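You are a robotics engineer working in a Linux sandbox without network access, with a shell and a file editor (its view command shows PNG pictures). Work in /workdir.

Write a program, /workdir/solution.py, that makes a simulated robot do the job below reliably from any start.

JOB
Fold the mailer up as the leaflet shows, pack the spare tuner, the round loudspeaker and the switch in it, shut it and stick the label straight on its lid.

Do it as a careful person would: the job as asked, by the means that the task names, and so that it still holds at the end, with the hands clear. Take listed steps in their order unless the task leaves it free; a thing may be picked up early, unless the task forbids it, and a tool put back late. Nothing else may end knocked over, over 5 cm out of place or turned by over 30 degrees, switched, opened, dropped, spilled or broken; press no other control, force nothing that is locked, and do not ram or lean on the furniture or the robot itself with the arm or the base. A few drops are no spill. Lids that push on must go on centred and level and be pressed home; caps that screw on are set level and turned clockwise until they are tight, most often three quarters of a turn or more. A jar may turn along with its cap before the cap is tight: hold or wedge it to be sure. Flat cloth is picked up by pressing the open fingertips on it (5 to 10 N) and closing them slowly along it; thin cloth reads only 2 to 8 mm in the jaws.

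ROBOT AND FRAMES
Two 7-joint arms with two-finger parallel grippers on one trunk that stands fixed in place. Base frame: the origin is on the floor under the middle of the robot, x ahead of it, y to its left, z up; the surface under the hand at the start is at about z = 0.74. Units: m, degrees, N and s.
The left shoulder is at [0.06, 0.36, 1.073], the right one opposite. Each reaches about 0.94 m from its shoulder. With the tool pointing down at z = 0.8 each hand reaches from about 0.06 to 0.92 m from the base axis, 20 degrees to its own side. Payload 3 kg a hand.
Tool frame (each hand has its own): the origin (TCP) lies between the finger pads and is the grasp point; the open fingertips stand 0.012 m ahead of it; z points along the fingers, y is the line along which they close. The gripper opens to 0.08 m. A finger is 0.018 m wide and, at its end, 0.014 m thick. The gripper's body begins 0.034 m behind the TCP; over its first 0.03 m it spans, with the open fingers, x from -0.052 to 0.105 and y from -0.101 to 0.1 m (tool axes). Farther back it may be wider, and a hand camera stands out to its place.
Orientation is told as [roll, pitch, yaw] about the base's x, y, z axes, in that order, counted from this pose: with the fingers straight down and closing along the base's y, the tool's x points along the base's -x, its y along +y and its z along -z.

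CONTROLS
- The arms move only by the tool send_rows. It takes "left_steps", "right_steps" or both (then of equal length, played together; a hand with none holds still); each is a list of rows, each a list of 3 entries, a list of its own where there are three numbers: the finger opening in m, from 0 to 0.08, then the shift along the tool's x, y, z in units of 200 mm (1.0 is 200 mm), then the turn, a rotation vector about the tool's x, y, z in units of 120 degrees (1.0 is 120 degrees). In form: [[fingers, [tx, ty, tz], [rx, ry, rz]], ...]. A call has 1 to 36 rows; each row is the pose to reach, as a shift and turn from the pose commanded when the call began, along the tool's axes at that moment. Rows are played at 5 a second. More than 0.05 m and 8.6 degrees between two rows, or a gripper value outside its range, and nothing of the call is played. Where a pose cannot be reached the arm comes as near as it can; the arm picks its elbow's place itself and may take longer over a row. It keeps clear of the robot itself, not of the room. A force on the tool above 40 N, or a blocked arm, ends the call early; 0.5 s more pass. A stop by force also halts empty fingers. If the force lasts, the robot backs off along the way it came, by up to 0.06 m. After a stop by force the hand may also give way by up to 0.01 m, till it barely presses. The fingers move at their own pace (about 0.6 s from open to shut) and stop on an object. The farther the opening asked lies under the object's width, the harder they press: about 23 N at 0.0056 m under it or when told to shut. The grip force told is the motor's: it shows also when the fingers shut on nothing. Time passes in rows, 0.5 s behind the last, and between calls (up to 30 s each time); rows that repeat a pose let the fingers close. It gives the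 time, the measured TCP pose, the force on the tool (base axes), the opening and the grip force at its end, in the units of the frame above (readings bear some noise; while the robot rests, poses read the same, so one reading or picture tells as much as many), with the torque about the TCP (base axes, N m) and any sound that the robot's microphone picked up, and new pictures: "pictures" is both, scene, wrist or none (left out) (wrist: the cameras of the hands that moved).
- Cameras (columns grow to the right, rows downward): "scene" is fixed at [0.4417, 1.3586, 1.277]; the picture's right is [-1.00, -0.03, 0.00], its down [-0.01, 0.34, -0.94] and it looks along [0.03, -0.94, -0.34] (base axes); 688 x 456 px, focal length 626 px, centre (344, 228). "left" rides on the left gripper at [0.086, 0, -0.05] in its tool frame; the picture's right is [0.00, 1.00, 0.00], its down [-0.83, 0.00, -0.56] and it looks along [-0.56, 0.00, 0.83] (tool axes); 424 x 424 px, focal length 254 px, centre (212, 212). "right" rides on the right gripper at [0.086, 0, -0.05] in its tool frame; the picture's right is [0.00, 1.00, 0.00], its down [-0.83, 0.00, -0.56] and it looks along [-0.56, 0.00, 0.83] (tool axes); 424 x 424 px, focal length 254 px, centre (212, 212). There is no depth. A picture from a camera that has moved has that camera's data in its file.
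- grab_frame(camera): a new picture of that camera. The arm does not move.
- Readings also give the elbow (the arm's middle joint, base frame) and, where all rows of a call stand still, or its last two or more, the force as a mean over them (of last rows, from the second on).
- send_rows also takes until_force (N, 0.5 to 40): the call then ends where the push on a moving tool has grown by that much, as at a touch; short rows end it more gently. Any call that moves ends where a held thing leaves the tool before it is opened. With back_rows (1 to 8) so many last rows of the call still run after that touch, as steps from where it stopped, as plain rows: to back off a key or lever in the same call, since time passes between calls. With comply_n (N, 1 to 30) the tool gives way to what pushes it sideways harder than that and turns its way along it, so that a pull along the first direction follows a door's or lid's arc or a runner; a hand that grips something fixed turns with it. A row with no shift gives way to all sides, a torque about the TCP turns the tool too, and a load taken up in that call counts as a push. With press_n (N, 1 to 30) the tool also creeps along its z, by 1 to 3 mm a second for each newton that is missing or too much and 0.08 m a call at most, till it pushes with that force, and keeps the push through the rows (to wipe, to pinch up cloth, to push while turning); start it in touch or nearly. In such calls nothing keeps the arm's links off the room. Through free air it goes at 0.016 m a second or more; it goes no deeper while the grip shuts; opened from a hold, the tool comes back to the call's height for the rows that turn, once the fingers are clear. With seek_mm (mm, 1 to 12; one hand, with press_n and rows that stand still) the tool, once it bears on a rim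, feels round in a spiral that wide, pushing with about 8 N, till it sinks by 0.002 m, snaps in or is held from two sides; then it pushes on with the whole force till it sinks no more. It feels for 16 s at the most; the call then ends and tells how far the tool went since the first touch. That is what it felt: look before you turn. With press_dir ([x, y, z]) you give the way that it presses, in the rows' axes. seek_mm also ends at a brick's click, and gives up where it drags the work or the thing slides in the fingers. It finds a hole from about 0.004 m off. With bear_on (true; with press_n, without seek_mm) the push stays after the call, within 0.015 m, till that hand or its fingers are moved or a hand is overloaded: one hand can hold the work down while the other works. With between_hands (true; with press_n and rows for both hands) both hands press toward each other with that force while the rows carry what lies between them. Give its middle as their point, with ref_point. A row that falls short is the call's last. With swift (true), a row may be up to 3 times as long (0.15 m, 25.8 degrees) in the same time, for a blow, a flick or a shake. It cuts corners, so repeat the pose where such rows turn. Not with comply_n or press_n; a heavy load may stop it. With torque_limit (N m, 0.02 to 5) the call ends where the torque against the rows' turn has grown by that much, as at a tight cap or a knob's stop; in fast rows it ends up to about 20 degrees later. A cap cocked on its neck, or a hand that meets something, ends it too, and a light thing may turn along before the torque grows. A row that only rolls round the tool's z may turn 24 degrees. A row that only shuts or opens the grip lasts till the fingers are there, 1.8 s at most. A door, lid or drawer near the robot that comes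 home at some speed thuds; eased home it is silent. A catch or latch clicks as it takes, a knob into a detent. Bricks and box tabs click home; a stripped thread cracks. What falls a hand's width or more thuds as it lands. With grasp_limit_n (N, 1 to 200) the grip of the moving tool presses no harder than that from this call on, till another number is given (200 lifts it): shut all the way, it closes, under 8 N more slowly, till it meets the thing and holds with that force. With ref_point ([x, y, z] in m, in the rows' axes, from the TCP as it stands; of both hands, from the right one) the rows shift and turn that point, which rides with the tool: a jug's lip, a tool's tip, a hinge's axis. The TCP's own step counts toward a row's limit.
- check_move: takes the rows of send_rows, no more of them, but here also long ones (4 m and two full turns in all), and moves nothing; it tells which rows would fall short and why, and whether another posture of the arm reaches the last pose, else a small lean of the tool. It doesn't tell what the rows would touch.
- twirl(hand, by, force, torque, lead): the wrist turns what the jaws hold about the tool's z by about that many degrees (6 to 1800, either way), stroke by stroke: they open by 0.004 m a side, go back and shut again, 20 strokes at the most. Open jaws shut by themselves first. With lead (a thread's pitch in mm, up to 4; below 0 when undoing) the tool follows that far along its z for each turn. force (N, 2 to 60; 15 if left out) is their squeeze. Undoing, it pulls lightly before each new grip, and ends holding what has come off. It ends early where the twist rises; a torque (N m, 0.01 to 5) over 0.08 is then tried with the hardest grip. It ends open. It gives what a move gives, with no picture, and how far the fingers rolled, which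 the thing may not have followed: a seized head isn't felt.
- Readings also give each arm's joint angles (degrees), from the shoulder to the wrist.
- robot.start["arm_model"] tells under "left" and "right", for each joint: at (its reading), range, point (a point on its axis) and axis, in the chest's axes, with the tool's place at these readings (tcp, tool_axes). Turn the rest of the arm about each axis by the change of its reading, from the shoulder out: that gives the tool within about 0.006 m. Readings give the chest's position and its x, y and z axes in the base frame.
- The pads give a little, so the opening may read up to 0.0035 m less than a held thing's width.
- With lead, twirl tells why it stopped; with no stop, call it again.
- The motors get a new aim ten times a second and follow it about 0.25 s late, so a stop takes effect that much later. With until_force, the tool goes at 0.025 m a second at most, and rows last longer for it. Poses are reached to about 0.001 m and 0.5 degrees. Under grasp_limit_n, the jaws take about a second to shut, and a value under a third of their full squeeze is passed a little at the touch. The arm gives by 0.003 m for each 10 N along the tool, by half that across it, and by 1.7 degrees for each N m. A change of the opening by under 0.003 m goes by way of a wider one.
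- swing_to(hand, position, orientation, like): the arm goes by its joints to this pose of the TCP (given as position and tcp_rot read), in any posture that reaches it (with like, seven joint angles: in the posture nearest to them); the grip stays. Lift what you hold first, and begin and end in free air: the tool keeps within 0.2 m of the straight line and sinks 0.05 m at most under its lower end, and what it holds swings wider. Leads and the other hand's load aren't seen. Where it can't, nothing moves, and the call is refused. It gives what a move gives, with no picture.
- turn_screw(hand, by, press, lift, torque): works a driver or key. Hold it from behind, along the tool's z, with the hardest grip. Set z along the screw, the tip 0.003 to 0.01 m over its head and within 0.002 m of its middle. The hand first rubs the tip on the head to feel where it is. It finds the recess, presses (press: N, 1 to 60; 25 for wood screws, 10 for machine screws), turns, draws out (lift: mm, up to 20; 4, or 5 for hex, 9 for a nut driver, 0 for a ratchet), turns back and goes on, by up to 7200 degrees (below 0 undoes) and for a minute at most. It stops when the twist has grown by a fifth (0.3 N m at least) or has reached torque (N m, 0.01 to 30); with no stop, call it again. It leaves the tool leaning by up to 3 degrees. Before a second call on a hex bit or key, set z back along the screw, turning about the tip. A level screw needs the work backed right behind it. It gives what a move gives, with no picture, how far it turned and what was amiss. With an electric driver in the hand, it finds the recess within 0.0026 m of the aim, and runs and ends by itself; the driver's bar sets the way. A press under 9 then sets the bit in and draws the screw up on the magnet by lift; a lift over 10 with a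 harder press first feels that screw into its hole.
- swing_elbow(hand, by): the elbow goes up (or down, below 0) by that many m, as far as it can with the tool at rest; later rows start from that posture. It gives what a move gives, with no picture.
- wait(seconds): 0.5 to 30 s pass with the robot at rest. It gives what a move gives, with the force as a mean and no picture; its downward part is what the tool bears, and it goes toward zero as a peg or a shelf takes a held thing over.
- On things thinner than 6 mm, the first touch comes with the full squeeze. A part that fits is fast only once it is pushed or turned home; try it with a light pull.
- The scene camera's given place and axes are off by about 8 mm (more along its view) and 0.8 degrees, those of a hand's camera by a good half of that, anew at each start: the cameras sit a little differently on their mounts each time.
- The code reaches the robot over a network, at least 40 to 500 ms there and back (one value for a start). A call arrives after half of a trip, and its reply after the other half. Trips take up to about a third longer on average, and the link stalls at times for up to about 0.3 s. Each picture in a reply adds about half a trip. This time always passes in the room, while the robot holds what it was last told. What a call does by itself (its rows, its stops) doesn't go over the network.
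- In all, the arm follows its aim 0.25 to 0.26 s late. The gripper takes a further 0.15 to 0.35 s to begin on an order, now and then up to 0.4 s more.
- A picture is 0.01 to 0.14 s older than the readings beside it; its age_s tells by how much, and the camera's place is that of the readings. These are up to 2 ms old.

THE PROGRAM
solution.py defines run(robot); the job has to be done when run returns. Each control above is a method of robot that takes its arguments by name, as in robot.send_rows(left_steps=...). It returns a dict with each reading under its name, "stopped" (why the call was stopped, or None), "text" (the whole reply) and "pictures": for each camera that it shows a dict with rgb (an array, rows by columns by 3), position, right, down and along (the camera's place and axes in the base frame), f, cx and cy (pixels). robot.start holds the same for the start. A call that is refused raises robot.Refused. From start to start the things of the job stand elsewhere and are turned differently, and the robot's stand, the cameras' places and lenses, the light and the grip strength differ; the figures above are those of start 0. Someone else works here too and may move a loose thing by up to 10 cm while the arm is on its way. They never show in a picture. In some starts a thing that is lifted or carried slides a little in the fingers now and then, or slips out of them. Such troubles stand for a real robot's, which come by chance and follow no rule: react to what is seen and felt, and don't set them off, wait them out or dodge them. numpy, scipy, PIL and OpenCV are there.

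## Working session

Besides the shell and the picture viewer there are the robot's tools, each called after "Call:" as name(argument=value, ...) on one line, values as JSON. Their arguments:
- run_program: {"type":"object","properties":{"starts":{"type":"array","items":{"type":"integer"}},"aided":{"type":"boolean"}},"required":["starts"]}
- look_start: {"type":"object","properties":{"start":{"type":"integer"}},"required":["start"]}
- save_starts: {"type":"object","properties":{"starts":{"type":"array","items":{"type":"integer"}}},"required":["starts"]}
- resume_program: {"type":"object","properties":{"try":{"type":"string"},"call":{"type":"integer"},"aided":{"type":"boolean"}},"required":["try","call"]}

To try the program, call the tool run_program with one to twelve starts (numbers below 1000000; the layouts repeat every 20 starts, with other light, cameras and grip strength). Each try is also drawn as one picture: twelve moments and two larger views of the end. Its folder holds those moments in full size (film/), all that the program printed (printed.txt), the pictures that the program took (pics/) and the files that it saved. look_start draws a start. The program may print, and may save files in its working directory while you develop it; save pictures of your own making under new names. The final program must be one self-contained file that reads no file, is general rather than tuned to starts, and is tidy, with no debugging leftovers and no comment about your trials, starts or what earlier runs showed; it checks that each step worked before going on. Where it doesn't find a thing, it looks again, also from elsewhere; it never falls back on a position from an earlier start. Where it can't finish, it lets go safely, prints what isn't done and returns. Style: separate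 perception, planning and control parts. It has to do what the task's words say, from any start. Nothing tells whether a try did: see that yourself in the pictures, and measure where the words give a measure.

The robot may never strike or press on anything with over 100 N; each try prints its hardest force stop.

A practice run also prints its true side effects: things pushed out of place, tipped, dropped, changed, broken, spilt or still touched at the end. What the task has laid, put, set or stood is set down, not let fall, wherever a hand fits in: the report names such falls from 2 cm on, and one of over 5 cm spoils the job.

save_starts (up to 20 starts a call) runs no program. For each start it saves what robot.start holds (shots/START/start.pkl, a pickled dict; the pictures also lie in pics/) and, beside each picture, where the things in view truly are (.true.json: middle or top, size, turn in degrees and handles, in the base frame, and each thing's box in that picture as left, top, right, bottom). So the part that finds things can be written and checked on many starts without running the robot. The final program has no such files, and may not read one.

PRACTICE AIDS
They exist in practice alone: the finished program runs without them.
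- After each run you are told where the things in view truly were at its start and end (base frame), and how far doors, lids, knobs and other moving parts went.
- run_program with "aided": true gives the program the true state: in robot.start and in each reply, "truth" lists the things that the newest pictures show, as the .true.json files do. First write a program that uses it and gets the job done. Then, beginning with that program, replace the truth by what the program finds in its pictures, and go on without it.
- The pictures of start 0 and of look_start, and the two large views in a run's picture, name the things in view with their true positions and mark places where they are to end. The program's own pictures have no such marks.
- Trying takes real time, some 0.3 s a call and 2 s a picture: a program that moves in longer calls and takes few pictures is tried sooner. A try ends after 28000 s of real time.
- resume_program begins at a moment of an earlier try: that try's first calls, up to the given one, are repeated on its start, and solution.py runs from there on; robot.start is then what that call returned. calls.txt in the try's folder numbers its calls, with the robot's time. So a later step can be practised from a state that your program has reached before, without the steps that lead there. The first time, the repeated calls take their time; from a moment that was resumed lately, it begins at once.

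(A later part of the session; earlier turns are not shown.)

```bash
cd /workdir && cat src/percep.py; cat dev/sum.sh dev/lg.sh; ls runs | tail -20
```

```text
class View:
    """A hand camera's picture. `mount` is how the camera sits off its told place, and how its blur shifts edges."""

    def __init__(self, picture, mount):
        self.mount = mount
        self.position = 1000 * np.array(picture['position'])
        self.axes = np.array([picture['right'], picture['down'], picture['along']])
        self.lens = np.array([[picture['f'], 0, picture['cx'] - 0.5], [0, picture['f'], picture['cy'] - 0.5], [0, 0, 1]])
        self.rgb = np.float32(picture['rgb'])
        rows, columns = np.indices(self.rgb.shape[:2])
        self.blind = (rows > 280) & (np.abs(columns - picture['cx']) > 90)
        self.blind[[0, -1]] = self.blind[:, [0, -1]] = True

    def camera(self, mount=None):
        """The projection matrix and the camera's true place."""
        mount = self.mount if mount is None else mount
        return self.lens @ turn(mount[3:6], 1) @ self.axes, self.position + mount[:3] @ self.axes

    def project(self, points, mount=None):
        matrix, position = self.camera(mount)
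        scaled = (points - position) @ matrix.T
        return scaled[..., :2] / np.maximum(scaled[..., 2:], 20)

    def ground(self, pixels, height):
        """The points at this height that these pixels show."""
        matrix, position = self.camera()
        rays = np.insert(np.asarray(pixels, float), 2, 1, -1) @ np.linalg.inv(matrix).T
        return position + rays * ((height - position[2]) / rays[..., 2])[..., None]

    def channel(self, blend, blur):
        """A blend of the log colours; not a number where the fingers are."""
        return np.where(self.blind, np.nan, np.log(cv2.GaussianBlur(self.rgb, (0, 0), blur) + 6) @ np.float32(blend))


def sample(image, pixels):
    pixels = np.float32(pixels)
    return cv2.remap(image, pixels[..., 0], pixels[..., 1], cv2.INTER_LINEAR, borderMode=cv2.BORDER_REPLICATE)


def silhouette(view, thing):
    """The rim points on the thing's outline in this view: their indices, their pixels and the outward normals."""
    pixels = view.project(thing.rims())
    corner = np.clip(pixels.min((0, 1)), -400, 400) - 8
    mask = np.zeros(np.int32(np.clip(pixels.max((0, 1)) - corner + 9, 9, 1200))[::-1], np.uint8)
    for faces in thing.faces():
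        lower, upper = np.int32(8 * (view.project(faces) - corner))
        for polygon in (lower, upper, *np.stack([lower, upper, np.roll(upper, 1, 0), np.roll(lower, 1, 0)], 1)):
            cv2.fillPoly(mask, [polygon], 255, shift=3)
    along = pixels[:, 2] - pixels[:, 1]
    normals = along[:, ::-1] * (1, -1) / (np.linalg.norm(along, axis=1, keepdims=True) + 1e-9)
    index, normals = np.tile(np.arange(len(pixels)), 2), np.r_[normals, -normals]
    face = np.int32(((pixels[index, 1] - pixels[index, 0]) * normals).sum(1) > 0)
    probes = pixels[index, face, None] - corner + normals[:, None] * vec(-2, 2.5, 5)[:, None]
    inside, *outside = sample(mask, probes).T > 127
    keep = inside & ~np.any(outside, 0)
    return (index[keep], face[keep]), pixels[index, face][keep], normals[keep]


def search(views, thing, xs, ys, yaws, reach):
    """The place on this grid at which the thing's outline shows the most contrast, probed `reach` mm to either side."""
    origins = np.stack(np.meshgrid(xs, ys, thing.frame.origin[2]), -1).reshape(-1, 3)
    scores = np.zeros((len(yaws), len(origins)))
    for view in views:
        index, pixels, normals = silhouette(view, thing)
        points = thing.rims()[index]
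        outward = view.ground(pixels + normals, points[:, 2]) - points
        outward *= reach / np.linalg.norm(outward, axis=1, keepdims=True)
        probes = thing.frame.to_local([points - outward, points + outward])[:, ::len(points) // 100 + 1]
        image, (matrix, position) = view.channel(thing.shape.blend, 0.7 + reach / 10), view.camera()
        shifts = np.float32(matrix @ (origins - position).T)
        for k, yaw in enumerate(yaws):
            u, v, w = np.float32(matrix @ yaw_matrix(yaw) @ probes.reshape(-1, 3).T)[..., None] + shifts[:, None]
            w = np.maximum(w, 20)
            inside, outside = np.split(cv2.remap(image, u / w, v / w, cv2.INTER_NEAREST, borderMode=cv2.BORDER_REPLICATE), 2)
            scores[k] += np.nan_to_num(np.clip(inside - outside, -0.4, 0.4)).mean(0)
    k, best = np.unravel_index(scores.argmax(), scores.shape)
    return Thing(thing.shape, Frame(origins[best], yaws[k]), thing.angles)


def narrow(views, thing, shift, swing, step):
    """Search round the thing's place, so far and by so many degrees to either side."""
    (x, y, _), yaw = thing.frame.origin, thing.frame.yaw
    radius = np.linalg.norm((thing.rims() - thing.frame.origin)[..., :2], axis=2).mean()
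    return search(views, thing, span(x - shift, x + shift, step), span(y - shift, y + shift, step),
                  span(yaw - swing, yaw + swing, np.degrees(step / radius)), step)


def edges(view, thing, radius):
    """For the outline's points in sight: their indices, the normals, how far out the edge is, and its contrast."""
    index, pixels, normals = silhouette(view, thing)
    offsets = np.arange(-radius - 3, radius + 3.1, 0.5)
    lines = pixels[:, None] + offsets[:, None] * normals[:, None]
    beside = [lines + side * normals[:, None, ::-1] * (1, -1) for side in (-1.2, 0, 1.2)]
    image = view.channel(thing.shape.blend, 0.7)
    profile = np.mean([sample(image, line) for line in beside], 0)
    colours = np.mean([sample(view.rgb, line) for line in beside], 0)
    contrast = np.nan_to_num(profile[:, 2:-10] - profile[:, 10:-2])
    rough = (contrast * np.exp(-0.5 * (offsets[6:-6] / (radius + 1)) ** 2)).argmax(1)
    rows, window = np.arange(len(rough))[:, None], rough[:, None] + np.arange(1, 11)
    steep = np.linalg.norm(colours[rows, window + 1] - colours[rows, window], axis=2)
    weight = np.maximum(steep - 0.4 * steep.max(1, keepdims=True), 1e-6) ** 2
    found = (weight * (offsets[window] + 0.25)).sum(1) / weight.sum(1)
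    seen = np.isfinite(profile).all(1)
    return ((index[0][seen], index[1][seen]), pixels[seen], normals[seen], found[seen],
            contrast[rows[:, 0], rough][seen])


MOUNT_SPREAD = vec(5, 5, 5, 0.6, 0.6, 0.6, 0.5)


def fit(views, thing, slack=(), calibrate=False, radii=(6, 4, 3, 2, 2)):
    """Move the thing, and bend the creases named in `slack`, till its outline meets the edges in all the views."""
    slack, shape, guess = dict(slack), thing.shape, thing
    mounts = list({id(view.mount): view.mount for view in views}.values()) if calibrate else []
    spread = np.r_[30, 30, 10, list(slack.values()), np.tile(MOUNT_SPREAD, len(mounts))]
    values = np.concatenate([np.zeros(3 + len(slack)), *mounts])

    def unpack(values):
        angles = {name: guess.angles.get(name, 0.0) + change for name, change in zip(slack, values[3:])}
        trial = dict(zip(map(id, mounts), values[3 + len(slack):].reshape(-1, len(MOUNT_SPREAD))))
        return Thing(shape, guess.frame.moved(values[0], values[1], 0, values[2]), {**guess.angles, **angles}), trial

    def misfits(values, found):
        thing, trial = unpack(values)
        rims, parts = thing.rims(), []
        for view, (index, pixels, normals, offsets, contrast) in zip(views, found):
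            mount = trial.get(id(view.mount), view.mount)
            error = ((view.project(rims[index], mount) - pixels) * normals).sum(1) + mount[6] - offsets
            parts.append(error[contrast > 0.15])
        return np.concatenate([*parts, values / spread])

    for radius in radii:
        found = [edges(view, thing, radius) for view in views]
        values = optimize.least_squares(misfits, values, args=(found,), loss='cauchy', f_scale=radius / 4,
                                        x_scale=spread, diff_step=None, max_nfev=5).x
        thing, trial = unpack(values)
        for mount in mounts:
            mount[:] = trial[id(mount)]
    return thing


def agreement(views, thing, panels=None, tolerance=1.5):
    """Of the outline's points in sight (on these panels), the share that has an edge close by."""
    close = []
    for view in views:
        index, _, _, offsets, contrast = edges(view, thing, 2)
        chosen = np.isin(thing.shape.owner[index[0]], panels or list(thing.shape.panels))
        close.extend(((np.abs(offsets - view.mount[6]) < tolerance) & (contrast > 0.15))[chosen])
    return sum(close) / (len(close) + 5)


def find_blank(views):
    blank = Thing(BLANK, Frame((450, 0, TABLE), -90))
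    blank = search(views, blank, span(250, 700, 10), span(-350, 350, 10), np.arange(0, 360, 5), 10)
    return narrow(views, blank, 12, 5, 4)


def find_board(views):
    board = Thing(BOARD, Frame((500, 350, TABLE), 0))
    board = search(views, board, span(250, 850, 8), span(100, 650, 8), np.arange(0, 180, 5), 8)
    return fit(views, narrow(views, board, 9, 5, 3))


def find_label(views):
    """The label on its feeder; it juts out towards the robot."""
    label = Thing(LABEL, Frame((450, -350, TABLE + FEEDER.thickness), -90))
    label = search(views, label, span(230, 700, 5), span(-620, -50, 5), span(-160, -20, 7), 5)
    return fit(views, narrow(views, label, 6, 7, 2), radii=(4, 3, 2, 2))


def find_leaflet(views):
    leaflet = Thing(LEAFLET, Frame((680, 0, TABLE), -90), {'slab': LEAFLET_SLOPE})
    leaflet = search(views, leaflet, span(520, 900, 8), span(-320, 320, 10), span(-126, -54, 2), 10)
    return fit(views, narrow(views, leaflet, 12, 2, 4))


def confirm(views, thing, least=0.7):
    """The thing, fitted to these views, if they show it about there."""
    thing = fit(views, thing, radii=(5, 3, 2, 2))
    return thing if agreement(views, thing, tolerance=3) > least else None


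def best_bend(views, thing, name):
    """The thing with this crease at the angle that gives its outline the most contrast."""
    images, options = [view.channel(thing.shape.blend, 1.0) for view in views], []
    for angle in range(0, 101, 4):
        bent, score = Thing(thing.shape, thing.frame, {**thing.angles, name: angle}), 0.0
        for view, image in zip(views, images):
            _, pixels, normals = silhouette(view, bent)
            inside, outside = sample(image, [pixels - 3 * normals, pixels + 3 * normals])
            score += np.nansum(np.clip(inside - outside, -0.3, 0.3) - 0.1)
        options.append((score - abs(angle - thing.angles.get(name, 0)) / 100, bent))
    return max(options, key=lambda option: option[0])[1]


def ear_angle(views, mailer, name):
    """An ear that is folded in lies inside the outline, but shows its corrugated rim there; otherwise it counts as flat."""
    _, _, (way, _), outline = PANELS[name]
    rim = [(way * reach, np.sign(outline[0][1]) * 104, CARD / 2) for reach in span(98, 118, 2)]
    images = [cv2.morphologyEx(np.nan_to_num(view.channel(LIGHT, 0.6)), cv2.MORPH_GRADIENT, np.ones((5, 5))) for view in views]
    options = [(0.25, 0)]
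    for angle in range(80, 111, 3):
        points = mailer.frame.to_base(MAILER.bent({name: rim}, {**mailer.angles, name: angle})[name])
        options.append((min(sample(image, view.project(points)[None]).mean() for view, image in zip(views, images)), 95))
    return max(options)[1]


def find_mailer(views, mailer, doubtful):
    """The partly folded mailer: near its last place or, failing that, farther off and with other angles."""
    ears = [name for name in doubtful if name.endswith('ear')]
    doubtful = [name for name in doubtful if name not in ears]
    slack = {name: 5.0 for name in PANELS
             if name in doubtful or mailer.angles.get(name) and not name.endswith(('ear', 'top', 'inner wall'))}
    if 'back wall' in slack:
        slack.update({'lid': 3.0, 'tuck flap': 3.0})
    guesses = [({}, (16, 6, 4)), ({}, (130, 40, 8))]
    guesses += [({name: angle}, (130, 40, 8)) for name in doubtful for angle in (0, 25, 50, 80)]
    if 'back wall' in doubtful:
        guesses.insert(1, ({'base': 19, 'back wall': 19}, (24, 8, 4)))
    options = []
    for angles, extent in (*guesses, ({}, (260, 90, 9))):
        found = narrow(views, Thing(MAILER, mailer.frame, {**mailer.angles, **angles}), *extent)
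        for name in doubtful:
            found = best_bend(views, found, name)
        found = fit(views, found, slack, radii=(9, 6, 4, 3, 2, 2))
        options.append((agreement(views, found), found))
        if options[-1][0] > 0.7:
            break
    found = max(options, key=lambda option: option[0])[1]
    found.angles.update({name: ear_angle(views, found, name) for name in ears})
    return found


def find_part(views, name, middle, reach, level):
    """A part within reach of a point; `level` tells how high the ground is at a place."""
    part = Thing(PART_SHAPES[name], Frame((*middle[:2], level(middle)), 0))
    xs, ys = (span(value - reach, value + reach, 4) for value in middle[:2])
    part = search(views, part, xs, ys, [0] if name == 'loudspeaker' else range(0, 180, 10), 4)
    part.frame.origin[2] = level(part.frame.origin)
    part = confirm(views, narrow(views, part, 6, 10, 2))
    return along_lever(views, part) if part and name == 'switch' else part


def along_lever(views, switch):
    """The switch with its x axis along its red lever, if it shows one."""
    ends = switch.frame.to_base([[(way * x, 0, 11) for x in range(20, 32, 2)] for way in (1, -1)])
    reds = [sample(view.channel(RED, 0.7), view.project(ends)) for view in views]
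    ahead, behind = np.nan_to_num(np.mean(reds, (0, 2)))
    log('   lever %.2f %.2f' % (ahead, behind))
    switch.frame = switch.frame.moved(yaw=180 * (behind > ahead))
    return switch if abs(ahead - behind) > 0.4 else None


def lies_at(view, box, point):
    """Whether something that has not the card's colour lies at this point in the mailer."""
    def colours(middle, half_x, half_y):
        grid = np.stack(np.meshgrid(span(-half_x, half_x, 2), span(-half_y, half_y, 2), 0), -1)[:, :, 0]
        return sample(image, view.project(box.to_base(middle + grid)))

    image = view.channel(DULL, 1)
    log('   lies_at', np.nanpercentile(colours(point, 9, 9) - np.nanmedian(colours((0, 0, CARD), 80, 50)), [25, 50, 75]).round(2).tolist())
    return np.mean(colours(point, 9, 9) > np.nanmedian(colours((0, 0, CARD), 80, 50)) + 0.22) > 0.3


def table_edge(views, axis, places, along):
    """Of these places on an axis, the one where the table's red-brown begins."""
    points = np.stack(np.meshgrid(places, along, TABLE, indexing='ij'), -1)[:, :, 0][..., [axis, 1 - axis, 2]]
    step = 10 * np.eye(3)[axis]
    gains = []
    for view in views:
        image = view.channel(RED, 1.2)
        gains.append(sample(image, view.project(points + step)) - sample(image, view.project(points - step)))
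    gains = np.nan_to_num(np.clip(np.concatenate(gains, 1), -0.3, 0.3)).sum(1)
    return places[gains.argmax()]
# sum.sh run [pattern]
for x in /workdir/runs/$1*; do echo "#### $(basename $x)"; grep -E "${2:-BAD|TROUBLE|GAVE|check|  #|clicks [01]|dabbed|laid}" $x/log.txt | grep -v "held thing left\|heard\|# [0-9]* hardest\|changed by as much" | sed 's/ \+/ /g; s/the force on the tool passed its limit at 40 N.*measured one/40N/; s/approached as far as the arm can//' | cut -c1-${W:-170} | head -${N:-14}; tail -n 5 $x/printed.txt | grep -A5 -i "error\|Traceback"; done
# lg.sh dir from-title [n lines]
grep -v "place \[\|# [0-9]* hardest" /workdir/runs/$1/log.txt | sed 's/ \+/ /g; s/the force on the tool passed its limit at 40 N.*measured one/40N/; s/approached as far as the arm can//; s/; the commanded pose.*//' | sed -n "/== $2/,\$p" | cut -c1-${W:-200} | head -${3:-40}
072_start1
072_start2
072_start3
072_start4
073_start2
073_start4
073_start6
073_start7
074_start12
074_start16
074_start17
074_start2
075_start0
075_start11
075_start16
075_start8
076_start1
076_start13
076_start16
076_start3
```

```bash
cd /workdir && for d in runs/07[3-6]_*; do echo "## $d"; grep -E "label grips|gripped \[|pull \[|waited|\] [0-9.]+ (up|laid|off|dabbed)" $d/log.txt | sed 's/ \+/ /g; s/\[ /[/g' | cut -c1-150 | tail -8; done | head -120
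```

```text
## runs/073_start2
 label grips [(10.0, 'left', 54, -0.1), (10.1, 'left', 54, 0.1), (11.1, 'left', 44, -0.1)]
 label grips [(10.2, 'left', 54, -0.1), (10.3, 'left', 54, 0.1), (11.3, 'left', 44, -0.1)]
 label grips [(10.3, 'left', 54, -0.1), (10.3, 'left', 54, 0.1), (11.3, 'left', 44, -0.1)]
 label grips [(10.2, 'left', 54, -0.1), (10.3, 'left', 54, 0.1), (11.2, 'left', 44, -0.1)]
 label grips [(10.3, 'left', 54, -0.1), (10.3, 'left', 54, 0.1), (11.3, 'left', 44, -0.1)]
## runs/073_start4
 label grips [(4.6, 'left', 34, -0.1), (4.6, 'left', 34, 0.1), (4.9, 'left', 44, 0.1)]
[538] 1396.4 gripped [0.4 -26.5 11. ] F[0.1 -1.7 -0.1] g0.5 label [0.7 -0.1 7. ] 0 tilt 0 [0.815, 0.828]
[540] 1399.6 pull [-1.7 -24.1 17.3] F[1.1 6.1 -14. ] g0.5 label [-1.2 2.4 12. ] -1 tilt 3 [0.819, 0.834]
[546] 1429.9 waited [0.2 -27.3 22.4] F[-0. -0. 0.1] g0.5 label [0.3 0.8 12. ] 0 tilt 16 [0.815, 0.838]
[548] 1434.8 up [-0.1 -27.6 72.5] F[-0.2 0.3 0.5] g0.5 label [0.4 -2.3 53. ] 0 tilt 40 [0.847, 0.89]
[552] 1446.1 laid [0.3 -29.3 22.3] F[0. -0.1 -0. ] g0.5 label [0.9 -1.3 12.5] 0 tilt 14 [0.797, 0.819]
[560] 1467.4 off [0.2 -54.2 43.1] F[-0.1 0.1 -0.1] g6.3 label [0.8 -2.3 1.5] 0 tilt 3 [0.796, 0.799]
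[605] 1559.4 dabbed [25.9 -23.1 48.3] F[-0.4 -0.4 0.2] g0.1 label [0.9 -1.3 0.5] 0 tilt 3 [0.794, 0.798]
## runs/073_start6
 label grips [(14.0, 'right', 56, -50), (16.5, 'right', 46, -50), (26.7, 'left', 46, 30)]
[575] 1320.8 gripped [5. -19.8 12.7] F[0.2 2.1 15.3] g0.5 label [-0.2 -0.5 9. ] 0 tilt 0 [0.815, 0.834]
[577] 1323.3 pull [2.8 -22.4 14.6] F[0.1 6.3 -13.8] g0.5 label [-2.6 -3.2 11. ] -1 tilt 1 [0.816, 0.836]
[612] 1515.5 waited [3.6 -24. 18.2] F[-0.1 0. 0.1] g0.5 label [-4.8 -3.8 12. ] 0 tilt 8 [0.815, 0.839]
[614] 1519.8 up [3.8 -23.8 68.8] F[-1. -0.1 0.1] g0.5 label [-3.8 -4. 58. ] 0 tilt 17 [0.857, 0.89]
[618] 1531.3 laid [5. -27.6 27.9] F[3.8 -5.3 19.4] g0.5 label [-2.4 -4.8 19.5] 0 tilt 12 [0.802, 0.828]
[629] 1553.8 off [5.4 -50.7 40.3] F[0.2 0.1 0. ] g6.7 label [-2.4 -6.8 0.5] 0 tilt 3 [0.794, 0.797]
[673] 1626.8 dabbed [23.1 -27.9 47.6] F[0.3 0. -0.1] g0.1 label [-1.4 -3.8 0.5] 0 tilt 3 [0.794, 0.797]
## runs/073_start7
 label grips [(5.2, 'right', 46, 50), (5.6, 'right', 56, 50), (6.1, 'right', 54, -0.1)]
[561] 1287.5 gripped [-3.7 -21.4 11. ] F[0.4 5.6 5.6] g0.3 label [1.4 0.5 8. ] -0 tilt 0 [0.815, 0.831]
[563] 1290.0 pull [-3.1 -24. 15.2] F[0. 6.3 -14.4] g0.3 label [2.2 -1.4 12. ] -0 tilt 2 [0.818, 0.836]
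[598] 1483.3 waited [-4.1 -25.3 19.2] F[0.1 0. 0. ] g0.3 label [-0.6 -2.6 12. ] -0 tilt 13 [0.815, 0.838]
[600] 1487.6 up [-4.2 -25.4 69.8] F[-0.5 -0.1 0.2] g0.3 label [-0.8 -7. 49. ] -0 tilt 51 [0.838, 0.89]
[604] 1498.8 laid [-4.8 -26.9 21.6] F[-0.2 -0.2 -0.3] g0.3 label [-2. -2.8 13.5] -1 tilt 14 [0.797, 0.821]
[612] 1518.9 off [-4.5 -52.9 40.3] F[0.1 -0.1 0.2] g6.7 label [-1.1 -4.8 0.5] 0 tilt 3 [0.794, 0.798]
[657] 1593.6 dabbed [25.3 -25. 47.6] F[-0.2 0.6 -0.4] g0.0 label [-1. -2.8 0.5] 0 tilt 3 [0.794, 0.797]
## runs/074_start12
 label grips [(9.4, 'right', 56, -30), (10.1, 'right', 46, -30), (11.4, 'right', 56, -50), (15.1, 'right', 37, -30), (16.4, 'right', 56, -62)]
[664] 1507.0 gripped [3.5 -23.6 13.8] F[-3.7 2.4 17.4] g5.0 label [0.4 2.3 7. ] 0 tilt 0 [0.815, 0.829]
[666] 1509.3 pull [3.2 -22.9 19.7] F[0.7 10.9 -1.7] g0.1 label [-0.3 1.6 9. ] 0 tilt 0 [0.815, 0.834]
[696] 1671.4 waited [3.3 -25.7 20.1] F[0.2 0. 1.5] g0.1 label [-1.4 -1.4 9. ] 0 tilt 0 [0.815, 0.834]
[698] 1675.5 up [3.2 -25.1 70.2] F[-0.4 0.6 0.3] g0.1 label [-1. -5.6 42. ] 0 tilt 52 [0.83, 0.884]
[707] 1694.5 laid [2.1 -28.2 22.7] F[0.2 -0.1 -0.2] g0.1 label [-2.6 2.2 11.5] 1 tilt 10 [0.797, 0.817]
[715] 1713.0 off [2.2 -53.8 42.3] F[-0.1 0. 0.1] g6.8 label [-2.6 1.2 1.5] 1 tilt 3 [0.796, 0.798]
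[757] 1782.0 dabbed [23.6 -19. 48.1] F[-0.6 -0.1 -0.7] g0.0 label [-1.6 2.2 0.5] 1 tilt 3 [0.794, 0.798]
## runs/074_start16
 label grips [(8.1, 'right', 56, 62), (10.2, 'right', 56, -62), (10.3, 'right', 54, 0.1), (10.5, 'right', 54, -0.1), (11.2, 'right', 56, -50)]
 label grips [(8.4, 'right', 56, 62), (10.2, 'right', 56, -62), (10.3, 'right', 54, 0.1), (10.5, 'right', 54, -0.1), (11.2, 'right', 56, -50)]
[536] 1241.2 gripped [-5.7 -20.7 10.8] F[0.7 -0.5 14.7] g2.9 label [0.2 -1. 9. ] -1 tilt 0 [0.815, 0.832]
[538] 1243.7 pull [-4.3 -21.7 13.1] F[-0. 6.5 -13.7] g1.0 label [1.5 -2.9 10. ] 0 tilt 0 [0.815, 0.835]
[545] 1278.2 waited [-5. -23.3 17.1] F[-0.1 0. -0. ] g0.6 label [0.5 -3. 11. ] 0 tilt 9 [0.815, 0.838]
[547] 1282.6 up [-5.1 -24.1 68.5] F[-0.7 -0.1 -0.3] g0.6 label [-0. -6.1 51. ] 0 tilt 38 [0.842, 0.89]
## runs/074_start17
 label grips [(7.7, 'left', 56, 30), (7.8, 'left', 46, 30), (8.9, 'left', 37, 30), (11.8, 'left', 56, 50), (12.0, 'left', 46, 50)]
[567] 1388.6 gripped [-2.7 -19.8 13.4] F[0.1 3.5 7. ] g0.3 label [-1. 0.3 9. ] -0 tilt 0 [0.815, 0.834]
[569] 1391.3 pull [-3.8 -20.6 13.5] F[4.4 7.6 -10.1] g0.3 label [-1.9 -0.8 10. ] -0 tilt 0 [0.815, 0.834]
[580] 1449.4 waited [-2.7 -24.5 19.6] F[0.1 0. 0.1] g0.3 label [-2.5 -3.9 12. ] -1 tilt 10 [0.815, 0.839]
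[582] 1454.0 up [-2.9 -24.6 69.5] F[0.8 -1.2 0.3] g0.3 label [-2.9 -9. 48. ] -1 tilt 47 [0.837, 0.889]
[591] 1476.8 laid [-2.7 -28.8 22.5] F[0.2 -0.2 0.2] g0.3 label [-5.2 -2.8 15.5] -1 tilt 28 [0.796, 0.825]
[600] 1498.2 off [-2.3 -53.2 42. ] F[0.1 -0. -0.2] g6.9 label [-3.7 2. 17.5] -1 tilt 50 [0.796, 0.831]
[648] 1582.6 dabbed [25. -29. 47.6] F[0.2 0.5 -0.2] g0.0 label [-3. -6.2 0.5] -0 tilt 3 [0.794, 0.797]
## runs/074_start2
 label grips [(9.8, 'left', 56, 50), (10.6, 'left', 46, 50), (11.5, 'left', 56, 30), (12.3, 'left', 46, 30), (13.9, 'left', 37, 30)]
[600] 1454.1 gripped [-3.5 -19.7 12.6] F[-0.4 2.7 9.8] g0.4 label [0.7 0.4 9. ] 0 tilt 0 [0.815, 0.834]
[602] 1457.0 pull [-3.7 -19.9 12.8] F[2.8 7.6 -11.6] g0.4 label [-0.3 -0.6 10. ] 0 tilt 0 [0.815, 0.834]
[620] 1556.1 waited [-3.5 -24.8 18.6] F[-0.1 -0. -0.1] g0.4 label [1.8 -3.6 12. ] 0 tilt 10 [0.815, 0.839]
[622] 1560.7 up [-4.2 -24.1 68.7] F[-0.3 -1. -0.3] g0.4 label [0.9 -4.6 52. ] 0 tilt 30 [0.846, 0.889]
[631] 1583.6 laid [-4.5 -26.8 20.9] F[-0.1 -0.1 -0.1] g0.4 label [1. -1.9 13.5] 1 tilt 13 [0.797, 0.82]
[640] 1605.1 off [-4.2 -51.2 40.8] F[-0. -0. -0.1] g6.8 label [1. -4.9 0.5] 1 tilt 3 [0.794, 0.797]
[687] 1693.3 dabbed [26.2 -24.6 47.8] F[0.7 -0.2 0.5] g0.0 label [1. -2.9 0.5] 1 tilt 3 [0.794, 0.798]
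## runs/075_start0
[527] 1165.2 laid [0.1 -28.6 22.8] F[0.2 0.1 0.4] g0.1 label [292.8 -53.4 19.5] 11 tilt 0 [0.815, 0.816]
[543] 1196.1 gripped [0.5 -21. 13. ] F[0.3 4.3 5.3] g0.5 label [0.1 -0.1 9. ] 0 tilt 0 [0.815, 0.833]
[545] 1198.3 pull [-1.3 -21.9 13.4] F[1.7 4.5 -12.4] g0.5 label [-1.2 -1.8 9. ] -1 tilt 0 [0.815, 0.834]
[554] 1242.9 waited [0.1 -25.2 20.2] F[0. -0. -0.5] g0.5 label [0.5 -3.2 12. ] 0 tilt 11 [0.815, 0.839]
[556] 1247.0 up [-0.3 -25.4 70.5] F[-0.1 0.1 -0.3] g0.5 label [0.3 -9.3 47. ] 0 tilt 58 [0.833, 0.89]
[564] 1261.8 laid [-0.1 -29.1 23.1] F[-0.3 -0.1 -0.3] g0.5 label [0.5 -3.7 13.5] 0 tilt 16 [0.797, 0.821]
[572] 1280.4 off [0.1 -53.4 42.5] F[0. 0. -0.] g6.6 label [0.5 -4.7 1.5] 0 tilt 2 [0.796, 0.798]
[617] 1355.0 dabbed [26. -25.5 48.2] F[0.3 0.2 -0.4] g0.0 label [1.6 -2.7 0.5] 0 tilt 3 [0.794, 0.797]
## runs/075_start11
[619] 1315.9 laid [-1. -29.5 23.3] F[-0. -0. -0.3] g0.0 label [265.4 -83.1 19.5] -45 tilt 0 [0.815, 0.816]
[635] 1343.0 gripped [0.8 -26.3 11.2] F[-0.3 -1.9 0. ] g0.5 label [-0.4 0.1 7. ] -1 tilt 0 [0.815, 0.828]
[637] 1345.2 pull [1.5 -23.5 18.4] F[-1.3 6.7 -14.4] g0.5 label [0.3 2.9 12. ] -1 tilt 3 [0.82, 0.835]
[646] 1389.8 waited [0.7 -27.5 22.2] F[0.1 -0.1 0. ] g0.5 label [-0. 1.5 12. ] -1 tilt 15 [0.815, 0.838]
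[648] 1393.9 up [-0.2 -27.5 73. ] F[0.5 -0.3 -0.2] g0.5 label [-1.6 -1.8 54. ] -1 tilt 40 [0.847, 0.89]
[656] 1406.1 laid [0.5 -29.1 22.9] F[-0. 0.4 0.2] g0.5 label [-1.1 -0.9 12.5] -1 tilt 13 [0.797, 0.819]
[664] 1424.8 off [1. -54.6 42.9] F[0. 0.2 -0.4] g6.5 label [-0.3 -2.1 1.5] -1 tilt 3 [0.796, 0.799]
[712] 1499.2 dabbed [26.2 -23.9 48.1] F[-0. 0.8 1. ] g0.5 label [2.5 1.4 0.5] -1 tilt 3 [0.794, 0.798]
## runs/075_start16
[637] 1585.7 waited [-3.3 -24.4 16.4] F[2.1 -4. -7.3] g0.9 label [-2.6 -3.4 11. ] -1 tilt 1 [0.816, 0.836]
[639] 1590.1 up [-3.9 -21.6 64.7] F[1.3 3.6 -16.6] g0.8 label [-3.5 -3.5 49. ] -1 tilt 30 [0.843, 0.884]
[647] 1605.6 laid [-4.3 -25.3 23.8] F[3.2 -3.5 13.4] g0.8 label [-5.9 -1.5 17.5] -4 tilt 24 [0.796, 0.83]
[655] 1626.2 off [-4.6 -51.4 38.6] F[0.1 -0. 0.2] g6.6 label [-3. -5.6 0.5] -6 tilt 3 [0.794, 0.798]
[701] 1703.9 dabbed [20.2 -28.8 47.8] F[-0.2 0.2 -0.3] g0.0 label [-1. -3.6 0.5] -6 tilt 3 [0.794, 0.798]
[752] 1787.5 dabbed [20.6 -27.9 47.4] F[-0.3 -0.3 0.5] g0.1 label [0.7 -4.6 0.5] -7 tilt 3 [0.794, 0.798]
[799] 1867.3 dabbed [22. -29.4 48.1] F[-1.1 -0.1 -0.4] g0.2 label [-0.3 -2.6 0.5] -6 tilt 3 [0.794, 0.798]
[845] 1944.1 dabbed [20.1 -28.7 45.7] F[-0.1 1.2 0. ] g0.1 label [-0.4 -1.7 0.5] -6 tilt 3 [0.794, 0.798]
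## runs/075_start8
[571] 1231.5 laid [2.5 -27.9 22.2] F[-0. 0.1 -0.1] g0.0 label [508.1 57. 19.5] 36 tilt 0 [0.815, 0.816]
[587] 1263.6 gripped [3.4 -22.1 12.1] F[-0.1 2.3 3.4] g0.2 label [-0.2 0.6 8. ] 0 tilt 0 [0.815, 0.832]
[589] 1265.8 pull [1.5 -23.3 16.2] F[0.8 5.4 -13.8] g0.2 label [-1.7 -1. 12. ] -1 tilt 2 [0.818, 0.835]
[605] 1349.1 waited [2.5 -25.2 20.9] F[-0. -0. 0.1] g0.2 label [0.2 -1.6 12. ] 0 tilt 13 [0.815, 0.839]
[607] 1353.2 up [2.8 -25.4 70.9] F[-0.6 0.5 -0.5] g0.2 label [1. -6. 49.] 0 tilt 51 [0.838, 0.89]
[617] 1372.7 laid [2.6 -27.4 22.6] F[-0.2 -0. 0.1] g0.2 label [-0.4 0.5 13.5] 0 tilt 16 [0.797, 0.82]
[625] 1391.1 off [2.3 -52.9 41.9] F[-0.2 -0. 0.1] g7.0 label [-0.4 -2.6 1.5] 0 tilt 2 [0.796, 0.798]
[672] 1462.4 dabbed [25.8 -23.4 46.8] F[0.7 0.9 0. ] g0.2 label [1.1 2.1 0.5] 0 tilt 3 [0.794, 0.798]
## runs/076_start1
[556] 1273.8 laid [2.1 -28.1 22.8] F[-0. -0.3 0.2] g0.0 label [512.9 -5.7 19.5] 22 tilt 0 [0.815, 0.816]
[572] 1308.3 gripped [2.5 -25.8 11. ] F[-0.1 -1.8 -0.1] g0.6 label [-0.4 -0.5 7. ] -0 tilt 0 [0.815, 0.829]
[574] 1310.8 pull [1.9 -23.8 18.6] F[0.3 6.1 -14. ] g0.6 label [-1.1 0.7 13. ] -0 tilt 4 [0.82, 0.837]
[587] 1378.7 waited [2.9 -26.6 21.9] F[0. 0. 0.1] g0.6 label [-0.4 -0.5 12. ] -0 tilt 17 [0.815, 0.839]
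[589] 1383.0 up [2.4 -27.4 71.5] F[0.2 0.5 -0.1] g0.6 label [-0.9 -2.4 56. ] -0 tilt 30 [0.852, 0.889]
[599] 1402.7 laid [2.8 -28.5 22.4] F[0.2 -0.4 0.3] g0.6 label [-5.6 -1.9 16.5] -0 tilt 25 [0.796, 0.829]
[607] 1422.6 off [2.6 -53. 42.4] F[0. 0.1 -0.1] g6.7 label [-3.1 -5.5 1.5] 5 tilt 2 [0.796, 0.798]
[651] 1495.2 dabbed [24.1 -24.3 48.1] F[-0.2 0.7 -0.4] g0.0 label [-3.2 -4.6 0.5] 5 tilt 3 [0.794, 0.798]
## runs/076_start13
 label grips [(5.1, 'right', 44, -0.1), (5.2, 'right', 34, 0.1), (5.3, 'right', 34, -0.1), (5.8, 'right', 46, -50), (5.9, 'right', 54, -0.1)]
 label grips [(5.1, 'right', 44, -0.1), (5.2, 'right', 46, -50), (5.2, 'right', 34, 0.1), (5.4, 'right', 34, -0.1), (5.4, 'right', 56, -50)]
[569] 1340.7 laid [0.1 -28.2 23.1] F[0.3 -0.2 0.1] g0.0 label [458.1 -182.3 19.5] 19 tilt 0 [0.815, 0.816]
[585] 1375.5 gripped [0. -24. 12.7] F[-0.4 0.7 3.6] g0.6 label [-0.1 -0. 8. ] -0 tilt 0 [0.815, 0.831]
[587] 1378.1 pull [-0.2 -25.4 17.8] F[0. 5.6 -13.9] g0.6 label [-0.2 -2.3 12. ] -0 tilt 2 [0.818, 0.836]
[592] 1401.3 waited [0.3 -26.5 21.3] F[0.1 -0. 0.1] g0.6 label [0.3 -1.4 12. ] -0 tilt 13 [0.815, 0.838]
[594] 1405.7 up [0.1 -26.9 71.5] F[-0.4 0.1 0.1] g0.6 label [0.1 -5.9 49. ] -0 tilt 50 [0.839, 0.89]
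```

```bash
cd /workdir && tail -60 runs/054_*/solution.py | head -80; ls runs | grep "^05[0-4]"; cat start0/pics/000_scene.json | head -30
```

```text
050_start11
051_start11
052_start11
053_start11
054_start0
054_start1
054_start11
054_start6
054_start7
054_start9
{"position": [0.4417, 1.3586, 1.277], "right": [-0.9995, -0.0313, 0.0], "down": [-0.0106, 0.3404, -0.9402], "along": [0.0294, -0.9398, -0.3406], "f": 626.4, "cx": 344.0, "cy": 228.0, "age_s": 0.017}tail: option used in invalid context -- 6
```

```bash
cd /workdir && for r in 050_start11 051_start11 052_start11 053_start11 054_start0; do echo "## $r"; grep -v "^  #" runs/$r/log.txt | sed 's/ \+/ /g; s/\[ /[/g' | cut -c1-140 | head -32; done; tail -n 45 runs/053_start11/solution.py
```

```text
## 050_start11
 posture right [12. -4. 30. 139. -75. 56. 37.] strain 0.2 [0. 0. 0. 0. 0. 0.1 0.1 0. ]
11 lifted [2.4 -26.2 14. ] F [0.3 0. 0.2] L [-0.1 0.1 0.1] g15.7 label [0. 0. 4.] -122.0 0 [0.815, 0.823] feeder 0
14 shut [2.9 -28.5 11.1] F [0.9 -2.3 -0.2] L [-0.1 0.2 0. ] g0.2 label [0. 0. 6.] -122.0 0 [0.815, 0.827] feeder 0
 posture left [10. 33. 19. 88. 47. 73. -115.] strain 10.7 [0. 0. 10.3 0. 0.2 0.1 0. 0. ]
[20] pressed l:[101.1 107.2 89.2] F[-0.2 -3.9 24.5] g0.0 | d(-172.9,-23.7,10.1) z-0 t0 
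22 pressed [2.7 -28.4 11.2] F [0.6 -3. 0. ] L [1.9 -3.4 24.5] g0.2 label [0. 0. 6.] -122.0 0 [0.815, 0.827] feeder 0
== shut call 22
24 2 [2.8 -28.3 11.4] F [-3.5 -1.9 -5.9] L [1.9 -3.1 24.4] g0.2 label [0. 0. 6.] -122.0 0 [0.815, 0.827] feeder 0
26 4 [2.8 -28.2 11.6] F [-2.4 -2.1 -10.5] L [1.6 -3.3 24.7] g0.2 label [0. 0. 6.] -122.0 0 [0.815, 0.828] feeder 0
28 6 [2.8 -28.4 11.9] F [-5.5 -1.4 -14.6] L [1.1 -3.7 24.6] g0.2 label [0. 0. 6.] -122.0 0 [0.815, 0.828] feeder 0
30 7 [3.2 -28.2 12. ] F [-5.5 -1.1 -16.9] L [1.3 -2.9 24.9] g0.2 label [0.8 0.5 6. ] -122.0 0 [0.815, 0.828] feeder 0
32 8 [3.9 -27.5 12.2] F [-4.1 -0.6 -19.3] L [2.1 -2.3 24.7] g0.2 label [1.7 1.1 7. ] -121.0 0 [0.815, 0.828] feeder 0
34 9 [4. -27.2 12.5] F [-4. 0. -20.9] L [2.5 -2.7 24.9] g0.4 label [1.7 1.1 7. ] -121.0 0 [0.815, 0.828] feeder 0
36 10 [4.4 -27. 12.6] F [-3.7 0.1 -21.9] L [2.6 -2.5 24.9] g0.4 label [1.7 1.1 7. ] -121.0 0 [0.815, 0.829] feeder 0
38 11 [4.7 -26. 13.5] F [-6.1 2.3 -25.5] L [3.3 -1.4 25.5] g0.4 label [2. 2.4 8. ] -120.0 1 [0.816, 0.829] feeder 1
40 12 [4.9 -25.5 14.3] F [-5.2 2.2 -30.8] L [3.6 -0.3 25.9] g0.5 label [2.9 3. 8. ] -120.0 1 [0.816, 0.83] feeder 1
42 13 [4.9 -25.6 14.3] F [-4.7 2.3 -31.1] L [4.1 -0.6 25.8] g0.5 label [2.9 3. 8. ] -120.0 1 [0.816, 0.83] feeder 1
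44 15 [4.5 -25.1 15.2] F [-5.7 3.8 -34. ] L [3.5 0.7 26.9] g0.5 label [2.3 3.8 9. ] -120.0 1 [0.817, 0.831] feeder 1
== end call 44
## 051_start11
24 (60, 0) [3.1 -20.7 18.5] F [2.1 -4. -4.7] L [1.5 -2.3 24.8] g0.2 label [0. 0. 10.] -122.0 0 [0.815, 0.835] feeder 0
26 (60, 3) [3.1 -20.7 18.5] F [-1.4 -1.1 -11.1] L [1.2 -2.9 24.5] g0.2 label [0. 0. 10.] -122.0 0 [0.815, 0.835] feeder 0
28 (60, 6) [3. -20.8 18.7] F [-6. 2.2 -17.9] L [1.2 -3.5 25.4] g0.2 label [0. 0. 10.] -122.0 0 [0.815, 0.835] feeder 0
30 (60, 9) [2.7 -20.9 18.9] F [-10.1 7.1 -23.1] L [1.4 -3.1 25.3] g0.2 label [0. 0. 10.] -122.0 0 [0.815, 0.835] feeder 0
33 (90, 0) [2. -10.6 22.5] F [-2.6 -5.3 2.8] L [1.4 -1.4 24.2] g0.2 label [0.8 0.5 11. ] -122.0 0 [0.815, 0.838] feeder 0
35 (90, 3) [2. -10.6 22.4] F [-4.1 -4.7 -2.2] L [1.5 -1.4 24.2] g0.2 label [0.8 0.5 11. ] -122.0 0 [0.815, 0.838] feeder 0
37 (90, 6) [2.1 -10.6 22.6] F [-4.2 -4.5 -10.9] L [1.2 -1.6 24.6] g0.2 label [0.8 0.5 11. ] -122.0 0 [0.815, 0.838] feeder 0
39 (90, 9) [2.2 -10.5 22.7] F [-10. -1.5 -19.9] L [2. -2. 25.] g0.2 label [0.8 0.5 11. ] -122.0 0 [0.815, 0.838] feeder 0
TROUBLE stopped in row 14 (right hand): the arm was blocked (forearm on something outside); the commanded pose is now the measured one
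[44] trouble l:[101.3 108.2 89.3] F[-1.3 -0.6 4.2] g0.0 r:[143.6 56.5 95.8] F[4.9 -0. -0.2] g0.4 | d(-172.9,-23.7,10.1) z-0 t0 
## 052_start11
 posture right [22. -8. 2. 135. 0. 53. -35.] strain 0.1 [0. 0. 0. 0. 0. 0.1 0. 0. ]
== before call 9
11 41 [50.1 -29. 2.2] F [-0.3 0. 0.2] g0.0 label [0. 0. 0.] -122.0 0 [0.815, 0.816] feeder [0.6 49.9 -38. ] -122.0 0
13 39.5 [49. -30.1 1.5] F [3.8 0.4 -0.2] g0.0 label [0. 0. 0.] -122.0 0 [0.814, 0.816] feeder [0.6 49.9 -38. ] -122.0 0
15 38.5 [48.9 -30.2 1.7] F [5.6 0.4 -0.4] g0.0 label [0. 0. 0.] -122.0 0 [0.815, 0.816] feeder [0.6 49.9 -38. ] -122.0 0
17 37 [48.9 -30.2 1.6] F [7.7 -0.7 -0.1] g0.0 label [0. 0. 0.] -122.0 0 [0.815, 0.816] feeder [0.6 49.9 -38. ] -122.0 0
19 35.5 [48.8 -30.1 1.8] F [10.6 -1.1 -0.3] g0.0 label [0. 0. 0.] -122.0 0 [0.815, 0.816] feeder [0.6 49.9 -38. ] -122.0 0
21 33 [45.9 -30.8 1.2] F [10.8 -2.1 0.3] g0.0 label [-3.1 -0.7 0. ] -123.0 0 [0.814, 0.816] feeder [-1.6 49.7 -38. ] -123.0 0
23 off [57.1 -29.7 3. ] F [-0.2 -0.1 -0.1] g0.0 label [-3.1 -0.7 1. ] -123.0 0 [0.815, 0.816] feeder [-1.6 49.7 -38. ] -123.0 0
 posture left [3. 16. 42. 118. -127. 18. 34.] strain 1.0 [0.6 0. 0.1 0. 0.1 0.1 0.1 0. ]
30 lifted [-0.3 -27. 13.4] F [-0. 0.1 -0.2] g15.7 label [0. 0. 3.] -123.0 0 [0.815, 0.824] feeder [0.6 50.5 -39. ] -123.0 0
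33 shut [0.5 -28.8 10.5] F [0.5 -2. -0.3] g0.4 label [0.8 0.5 5. ] -123.0 0 [0.815, 0.827] feeder [0.6 50.5 -39. ] -123.0 0
35 2 [0.3 -27.8 12.3] F [1.3 -0.1 -3.7] g0.4 label [0.3 1.4 7. ] -123.0 1 [0.816, 0.829] feeder [0.6 50.5 -38. ] -124.0 1
37 4 [-0. -27.9 13.2] F [1.3 1.7 -5.1] g0.4 label [0.3 1.4 7. ] -124.0 1 [0.817, 0.83] feeder [0.6 50.5 -37. ] -124.0 1
39 8 [0.1 -27.5 16.1] F [0.7 6. -13.7] g0.4 label [-0.3 2.2 10. ] -124.0 2 [0.819, 0.833] feeder [0.6 50.5 -36. ] -124.0 2
41 waited [0.6 -30.3 19.6] F [0. 0.5 -1.4] g0.4 label [0.5 -0.8 9. ] -123.0 14 [0.815, 0.836] feeder [0. 47.7 -39. ] -124.0 0
43 waited [0.6 -30.3 19.6] F [-0. 0. -0.] g0.4 label [0.5 -0.8 9. ] -123.0 14 [0.815, 0.836] feeder [0. 47.7 -39. ] -124.0 0
45 waited [0.6 -30.3 19.6] F [-0. 0.1 0. ] g0.4 label [0.5 -0.8 10. ] -123.0 14 [0.815, 0.836] feeder [0. 47.7 -39. ] -124.0 0
== end call 45
## 053_start11
 posture right [12. -3. 30. 138. -75. 57. 37.] strain 0.2 [0. 0. 0. 0. 0. 0.1 0.1 0. ]
11 15.7 lifted [-0.7 -26.4 13.3] F [-0.3 -0.3 0.6] g15.6 label [0. 0. 4.] -122.0 0 [0.815, 0.823] feeder 0
14 18.8 shut [-0. -28.4 11.2] F [0.1 -1.6 -0.2] g0.2 label [0. 0. 6.] -122.0 0 [0.815, 0.827] feeder 0
== shut call 14
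16 20.3 2 [0.2 -27.9 12.2] F [-1.7 -2.3 -3.6] g0.2 label [0.8 0.5 7. ] -122.0 0 [0.816, 0.828] feeder 0
17 21.9 waited [0.3 -27.7 12.5] F [-1. -2.5 -3.5] g0.2
18 23.5 waited [0.4 -27.8 12.6] F [-0.6 -2.6 -3.5] g0.2
19 26.1 waited [0.6 -27.7 12.7] F [-0.2 -2.9 -3.3] g0.2
20 30.6 waited [0.4 -28. 12.7] F [0.1 -2.9 -3.3] g0.2
21 39.2 waited [0.5 -28. 12.7] F [0.2 -3.1 -3.3] g0.2
23 55.8 waited [0.4 -28. 12.7] F [0.4 -3.1 -3.3] g0.2 label [0.3 1.4 7. ] -122.0 1 [0.816, 0.828] feeder 1
25 57.2 4 [0.7 -27.6 13.9] F [-3.1 -0.2 -9.9] g0.2 label [0.3 1.4 8. ] -122.0 1 [0.817, 0.829] feeder 1
26 58.9 waited [0.9 -27.5 14.4] F [-1.2 -0. -9.9] g0.2
27 60.4 waited [0.7 -27.7 14.6] F [0.5 1.1 -10.7] g0.2
28 63.0 waited [0.7 -28.1 14.8] F [-0.2 0.1 -10. ] g0.2
29 67.6 waited [0.6 -28.5 14.8] F [0.3 -1.1 -9.2] g0.2
30 76.1 waited [0.7 -28.7 15. ] F [-0.1 -2.2 -8.6] g0.2
32 92.7 waited [0.6 -28.9 15.2] F [0.1 -2.6 -8.2] g0.2 label [-0.5 0.8 9. ] -122.0 1 [0.817, 0.83] feeder 1
34 94.4 8 [1.2 -28.6 16.4] F [-1.4 2.8 -11.7] g0.0 label [0.3 1.4 10. ] -122.0 2 [0.818, 0.832] feeder 2
35 96.0 waited [1.2 -29.1 16.3] F [-0.5 2.8 -11.7] g0.4
36 97.6 waited [1.2 -29.2 16.3] F [0.5 2.2 -11.4] g0.4
37 100.2 waited [1. -29.3 16.4] F [0.4 2.2 -11.3] g0.4
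38 104.8 waited [0.9 -29.4 16.5] F [0. 1.7 -11. ] g0.4
39 113.3 waited [0.1 -29.1 19.7] F [-0.1 0.8 -10.3] g0.4
41 130.1 waited [0.9 -30.9 19. ] F [-0.1 0. 0. ] g0.4 label [0. 0. 9.] -122.0 11 [0.815, 0.833] feeder 0
== end call 41
## 054_start0
(0, 31, (0, -4, 8))
 posture right [20. -39. -10. 168. -149. 9. 55.] strain 18.4 [17.9 0.1 0. 0.2 0. 0. 0.1 0. ]
TROUBLE right hand out of reach, approached as far as the arm can
    log(s)
Job.report = report
def mark(job, name):
    st = dict(name=name, call=CALL[0], aim={h: job.arms.aim[h].tolist() for h in HANDS}, box=[job.box.origin.tolist(), job.box.yaw], truth=TRUTH, angles=job.angles)
    with open('marks.txt', 'a') as f: print(json.dumps(st), file=f)
    log('==', name, 'call', CALL[0])
def begin(robot):
    job = Job(robot)
    if STATE:
        TRUTH.update(STATE['truth']); SEEN.update({n: -1 for n in TRUTH})
        job.arms.aim = {h: np.array(v) for h, v in STATE['aim'].items()}; job.box = Frame(*STATE['box']); job.angles = STATE.get('angles') or {'front wall': 82, 'back wall': 19}
    for t in robot.start.get('truth') or []: TRUTH[t['name']] = t; SEEN[t['name']] = CALL[0]
    if not STATE and TRUTH: job.box = true_box()
    return job
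def planned(self, hand, joints, strain): log('   posture', hand, joints.round(), 'strain %.1f' % strain, self.models[hand].worst)
Job.planned = planned
def true_part(name):
    t = [v for k, v in TRUTH.items() if k.endswith(name)][0]
    return vec(t['centre'][0] * 1000, t['centre'][1] * 1000, t['foot_top_z'][0] * 1000), t['yaw'] + (90 if name == 'tuner' else 0)
def run(robot):
    job = begin(robot); A = job.arms; job.wall_y = -600
    try:
        A.look('scene'); job.box = Frame((500, 0, 740), -90); job.park('left'); job.park('right'); A.look('right')
        t = TRUTH['label']; L = Frame(vec(*t['centre']) * 1000, t['yaw'])
        loc = lambda p: job.box.local(L.place(p))
        def rep(tag, h='right', look=True):
            if look: A.look(h)
            t = TRUTH['label']; f = TRUTH.get('label feeder', t)
            log(CALL[0], A.reading['clock'], tag, L.local(A.pose(h))[:3], 'F', L.axes.T @ A.force(h), 'g%.1f' % A.opening(h), *(('label', L.to_local(vec(*t['centre']) * 1000), t['yaw'], t.get('tilt'), t['foot_top_z'], 'feeder', f.get('tilt')) if look else ()))
        P = lambda bend, g=16: label_pose(31, 0, g, bend)
        job.enter('right', [loc(shifted(P(0), y=-20)), loc(P(0)), loc(shifted(P(30), z=60))])
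        job.go({'right': [loc(shifted(P(b), y=2 - b / 15)) for b in (0, 10, 16)]}, speed=8, rest=2); rep('lifted')
        p = shifted(P(16), y=1, z=-1)
        for g in (8, 0):
            job.go({'right': loc(shifted(p, grip=g))}, rest=3)
        rep('shut')
        mark(job, 'shut')
        p = shifted(p, grip=0)
        for k in (2, 4, 8):
            job.go({'right': loc(shifted(p, z=k, y=-k / 2))}, speed=10, rest=2); rep(k)
            for s in (1, 1, 2, 4, 8, 16):
                A.wait(s); rep('waited', look=s == 16)
        mark(job, 'end')
    except Trouble as e:
        log('TROUBLE', e); job.report('trouble', 'left right', 'scene left right')
```

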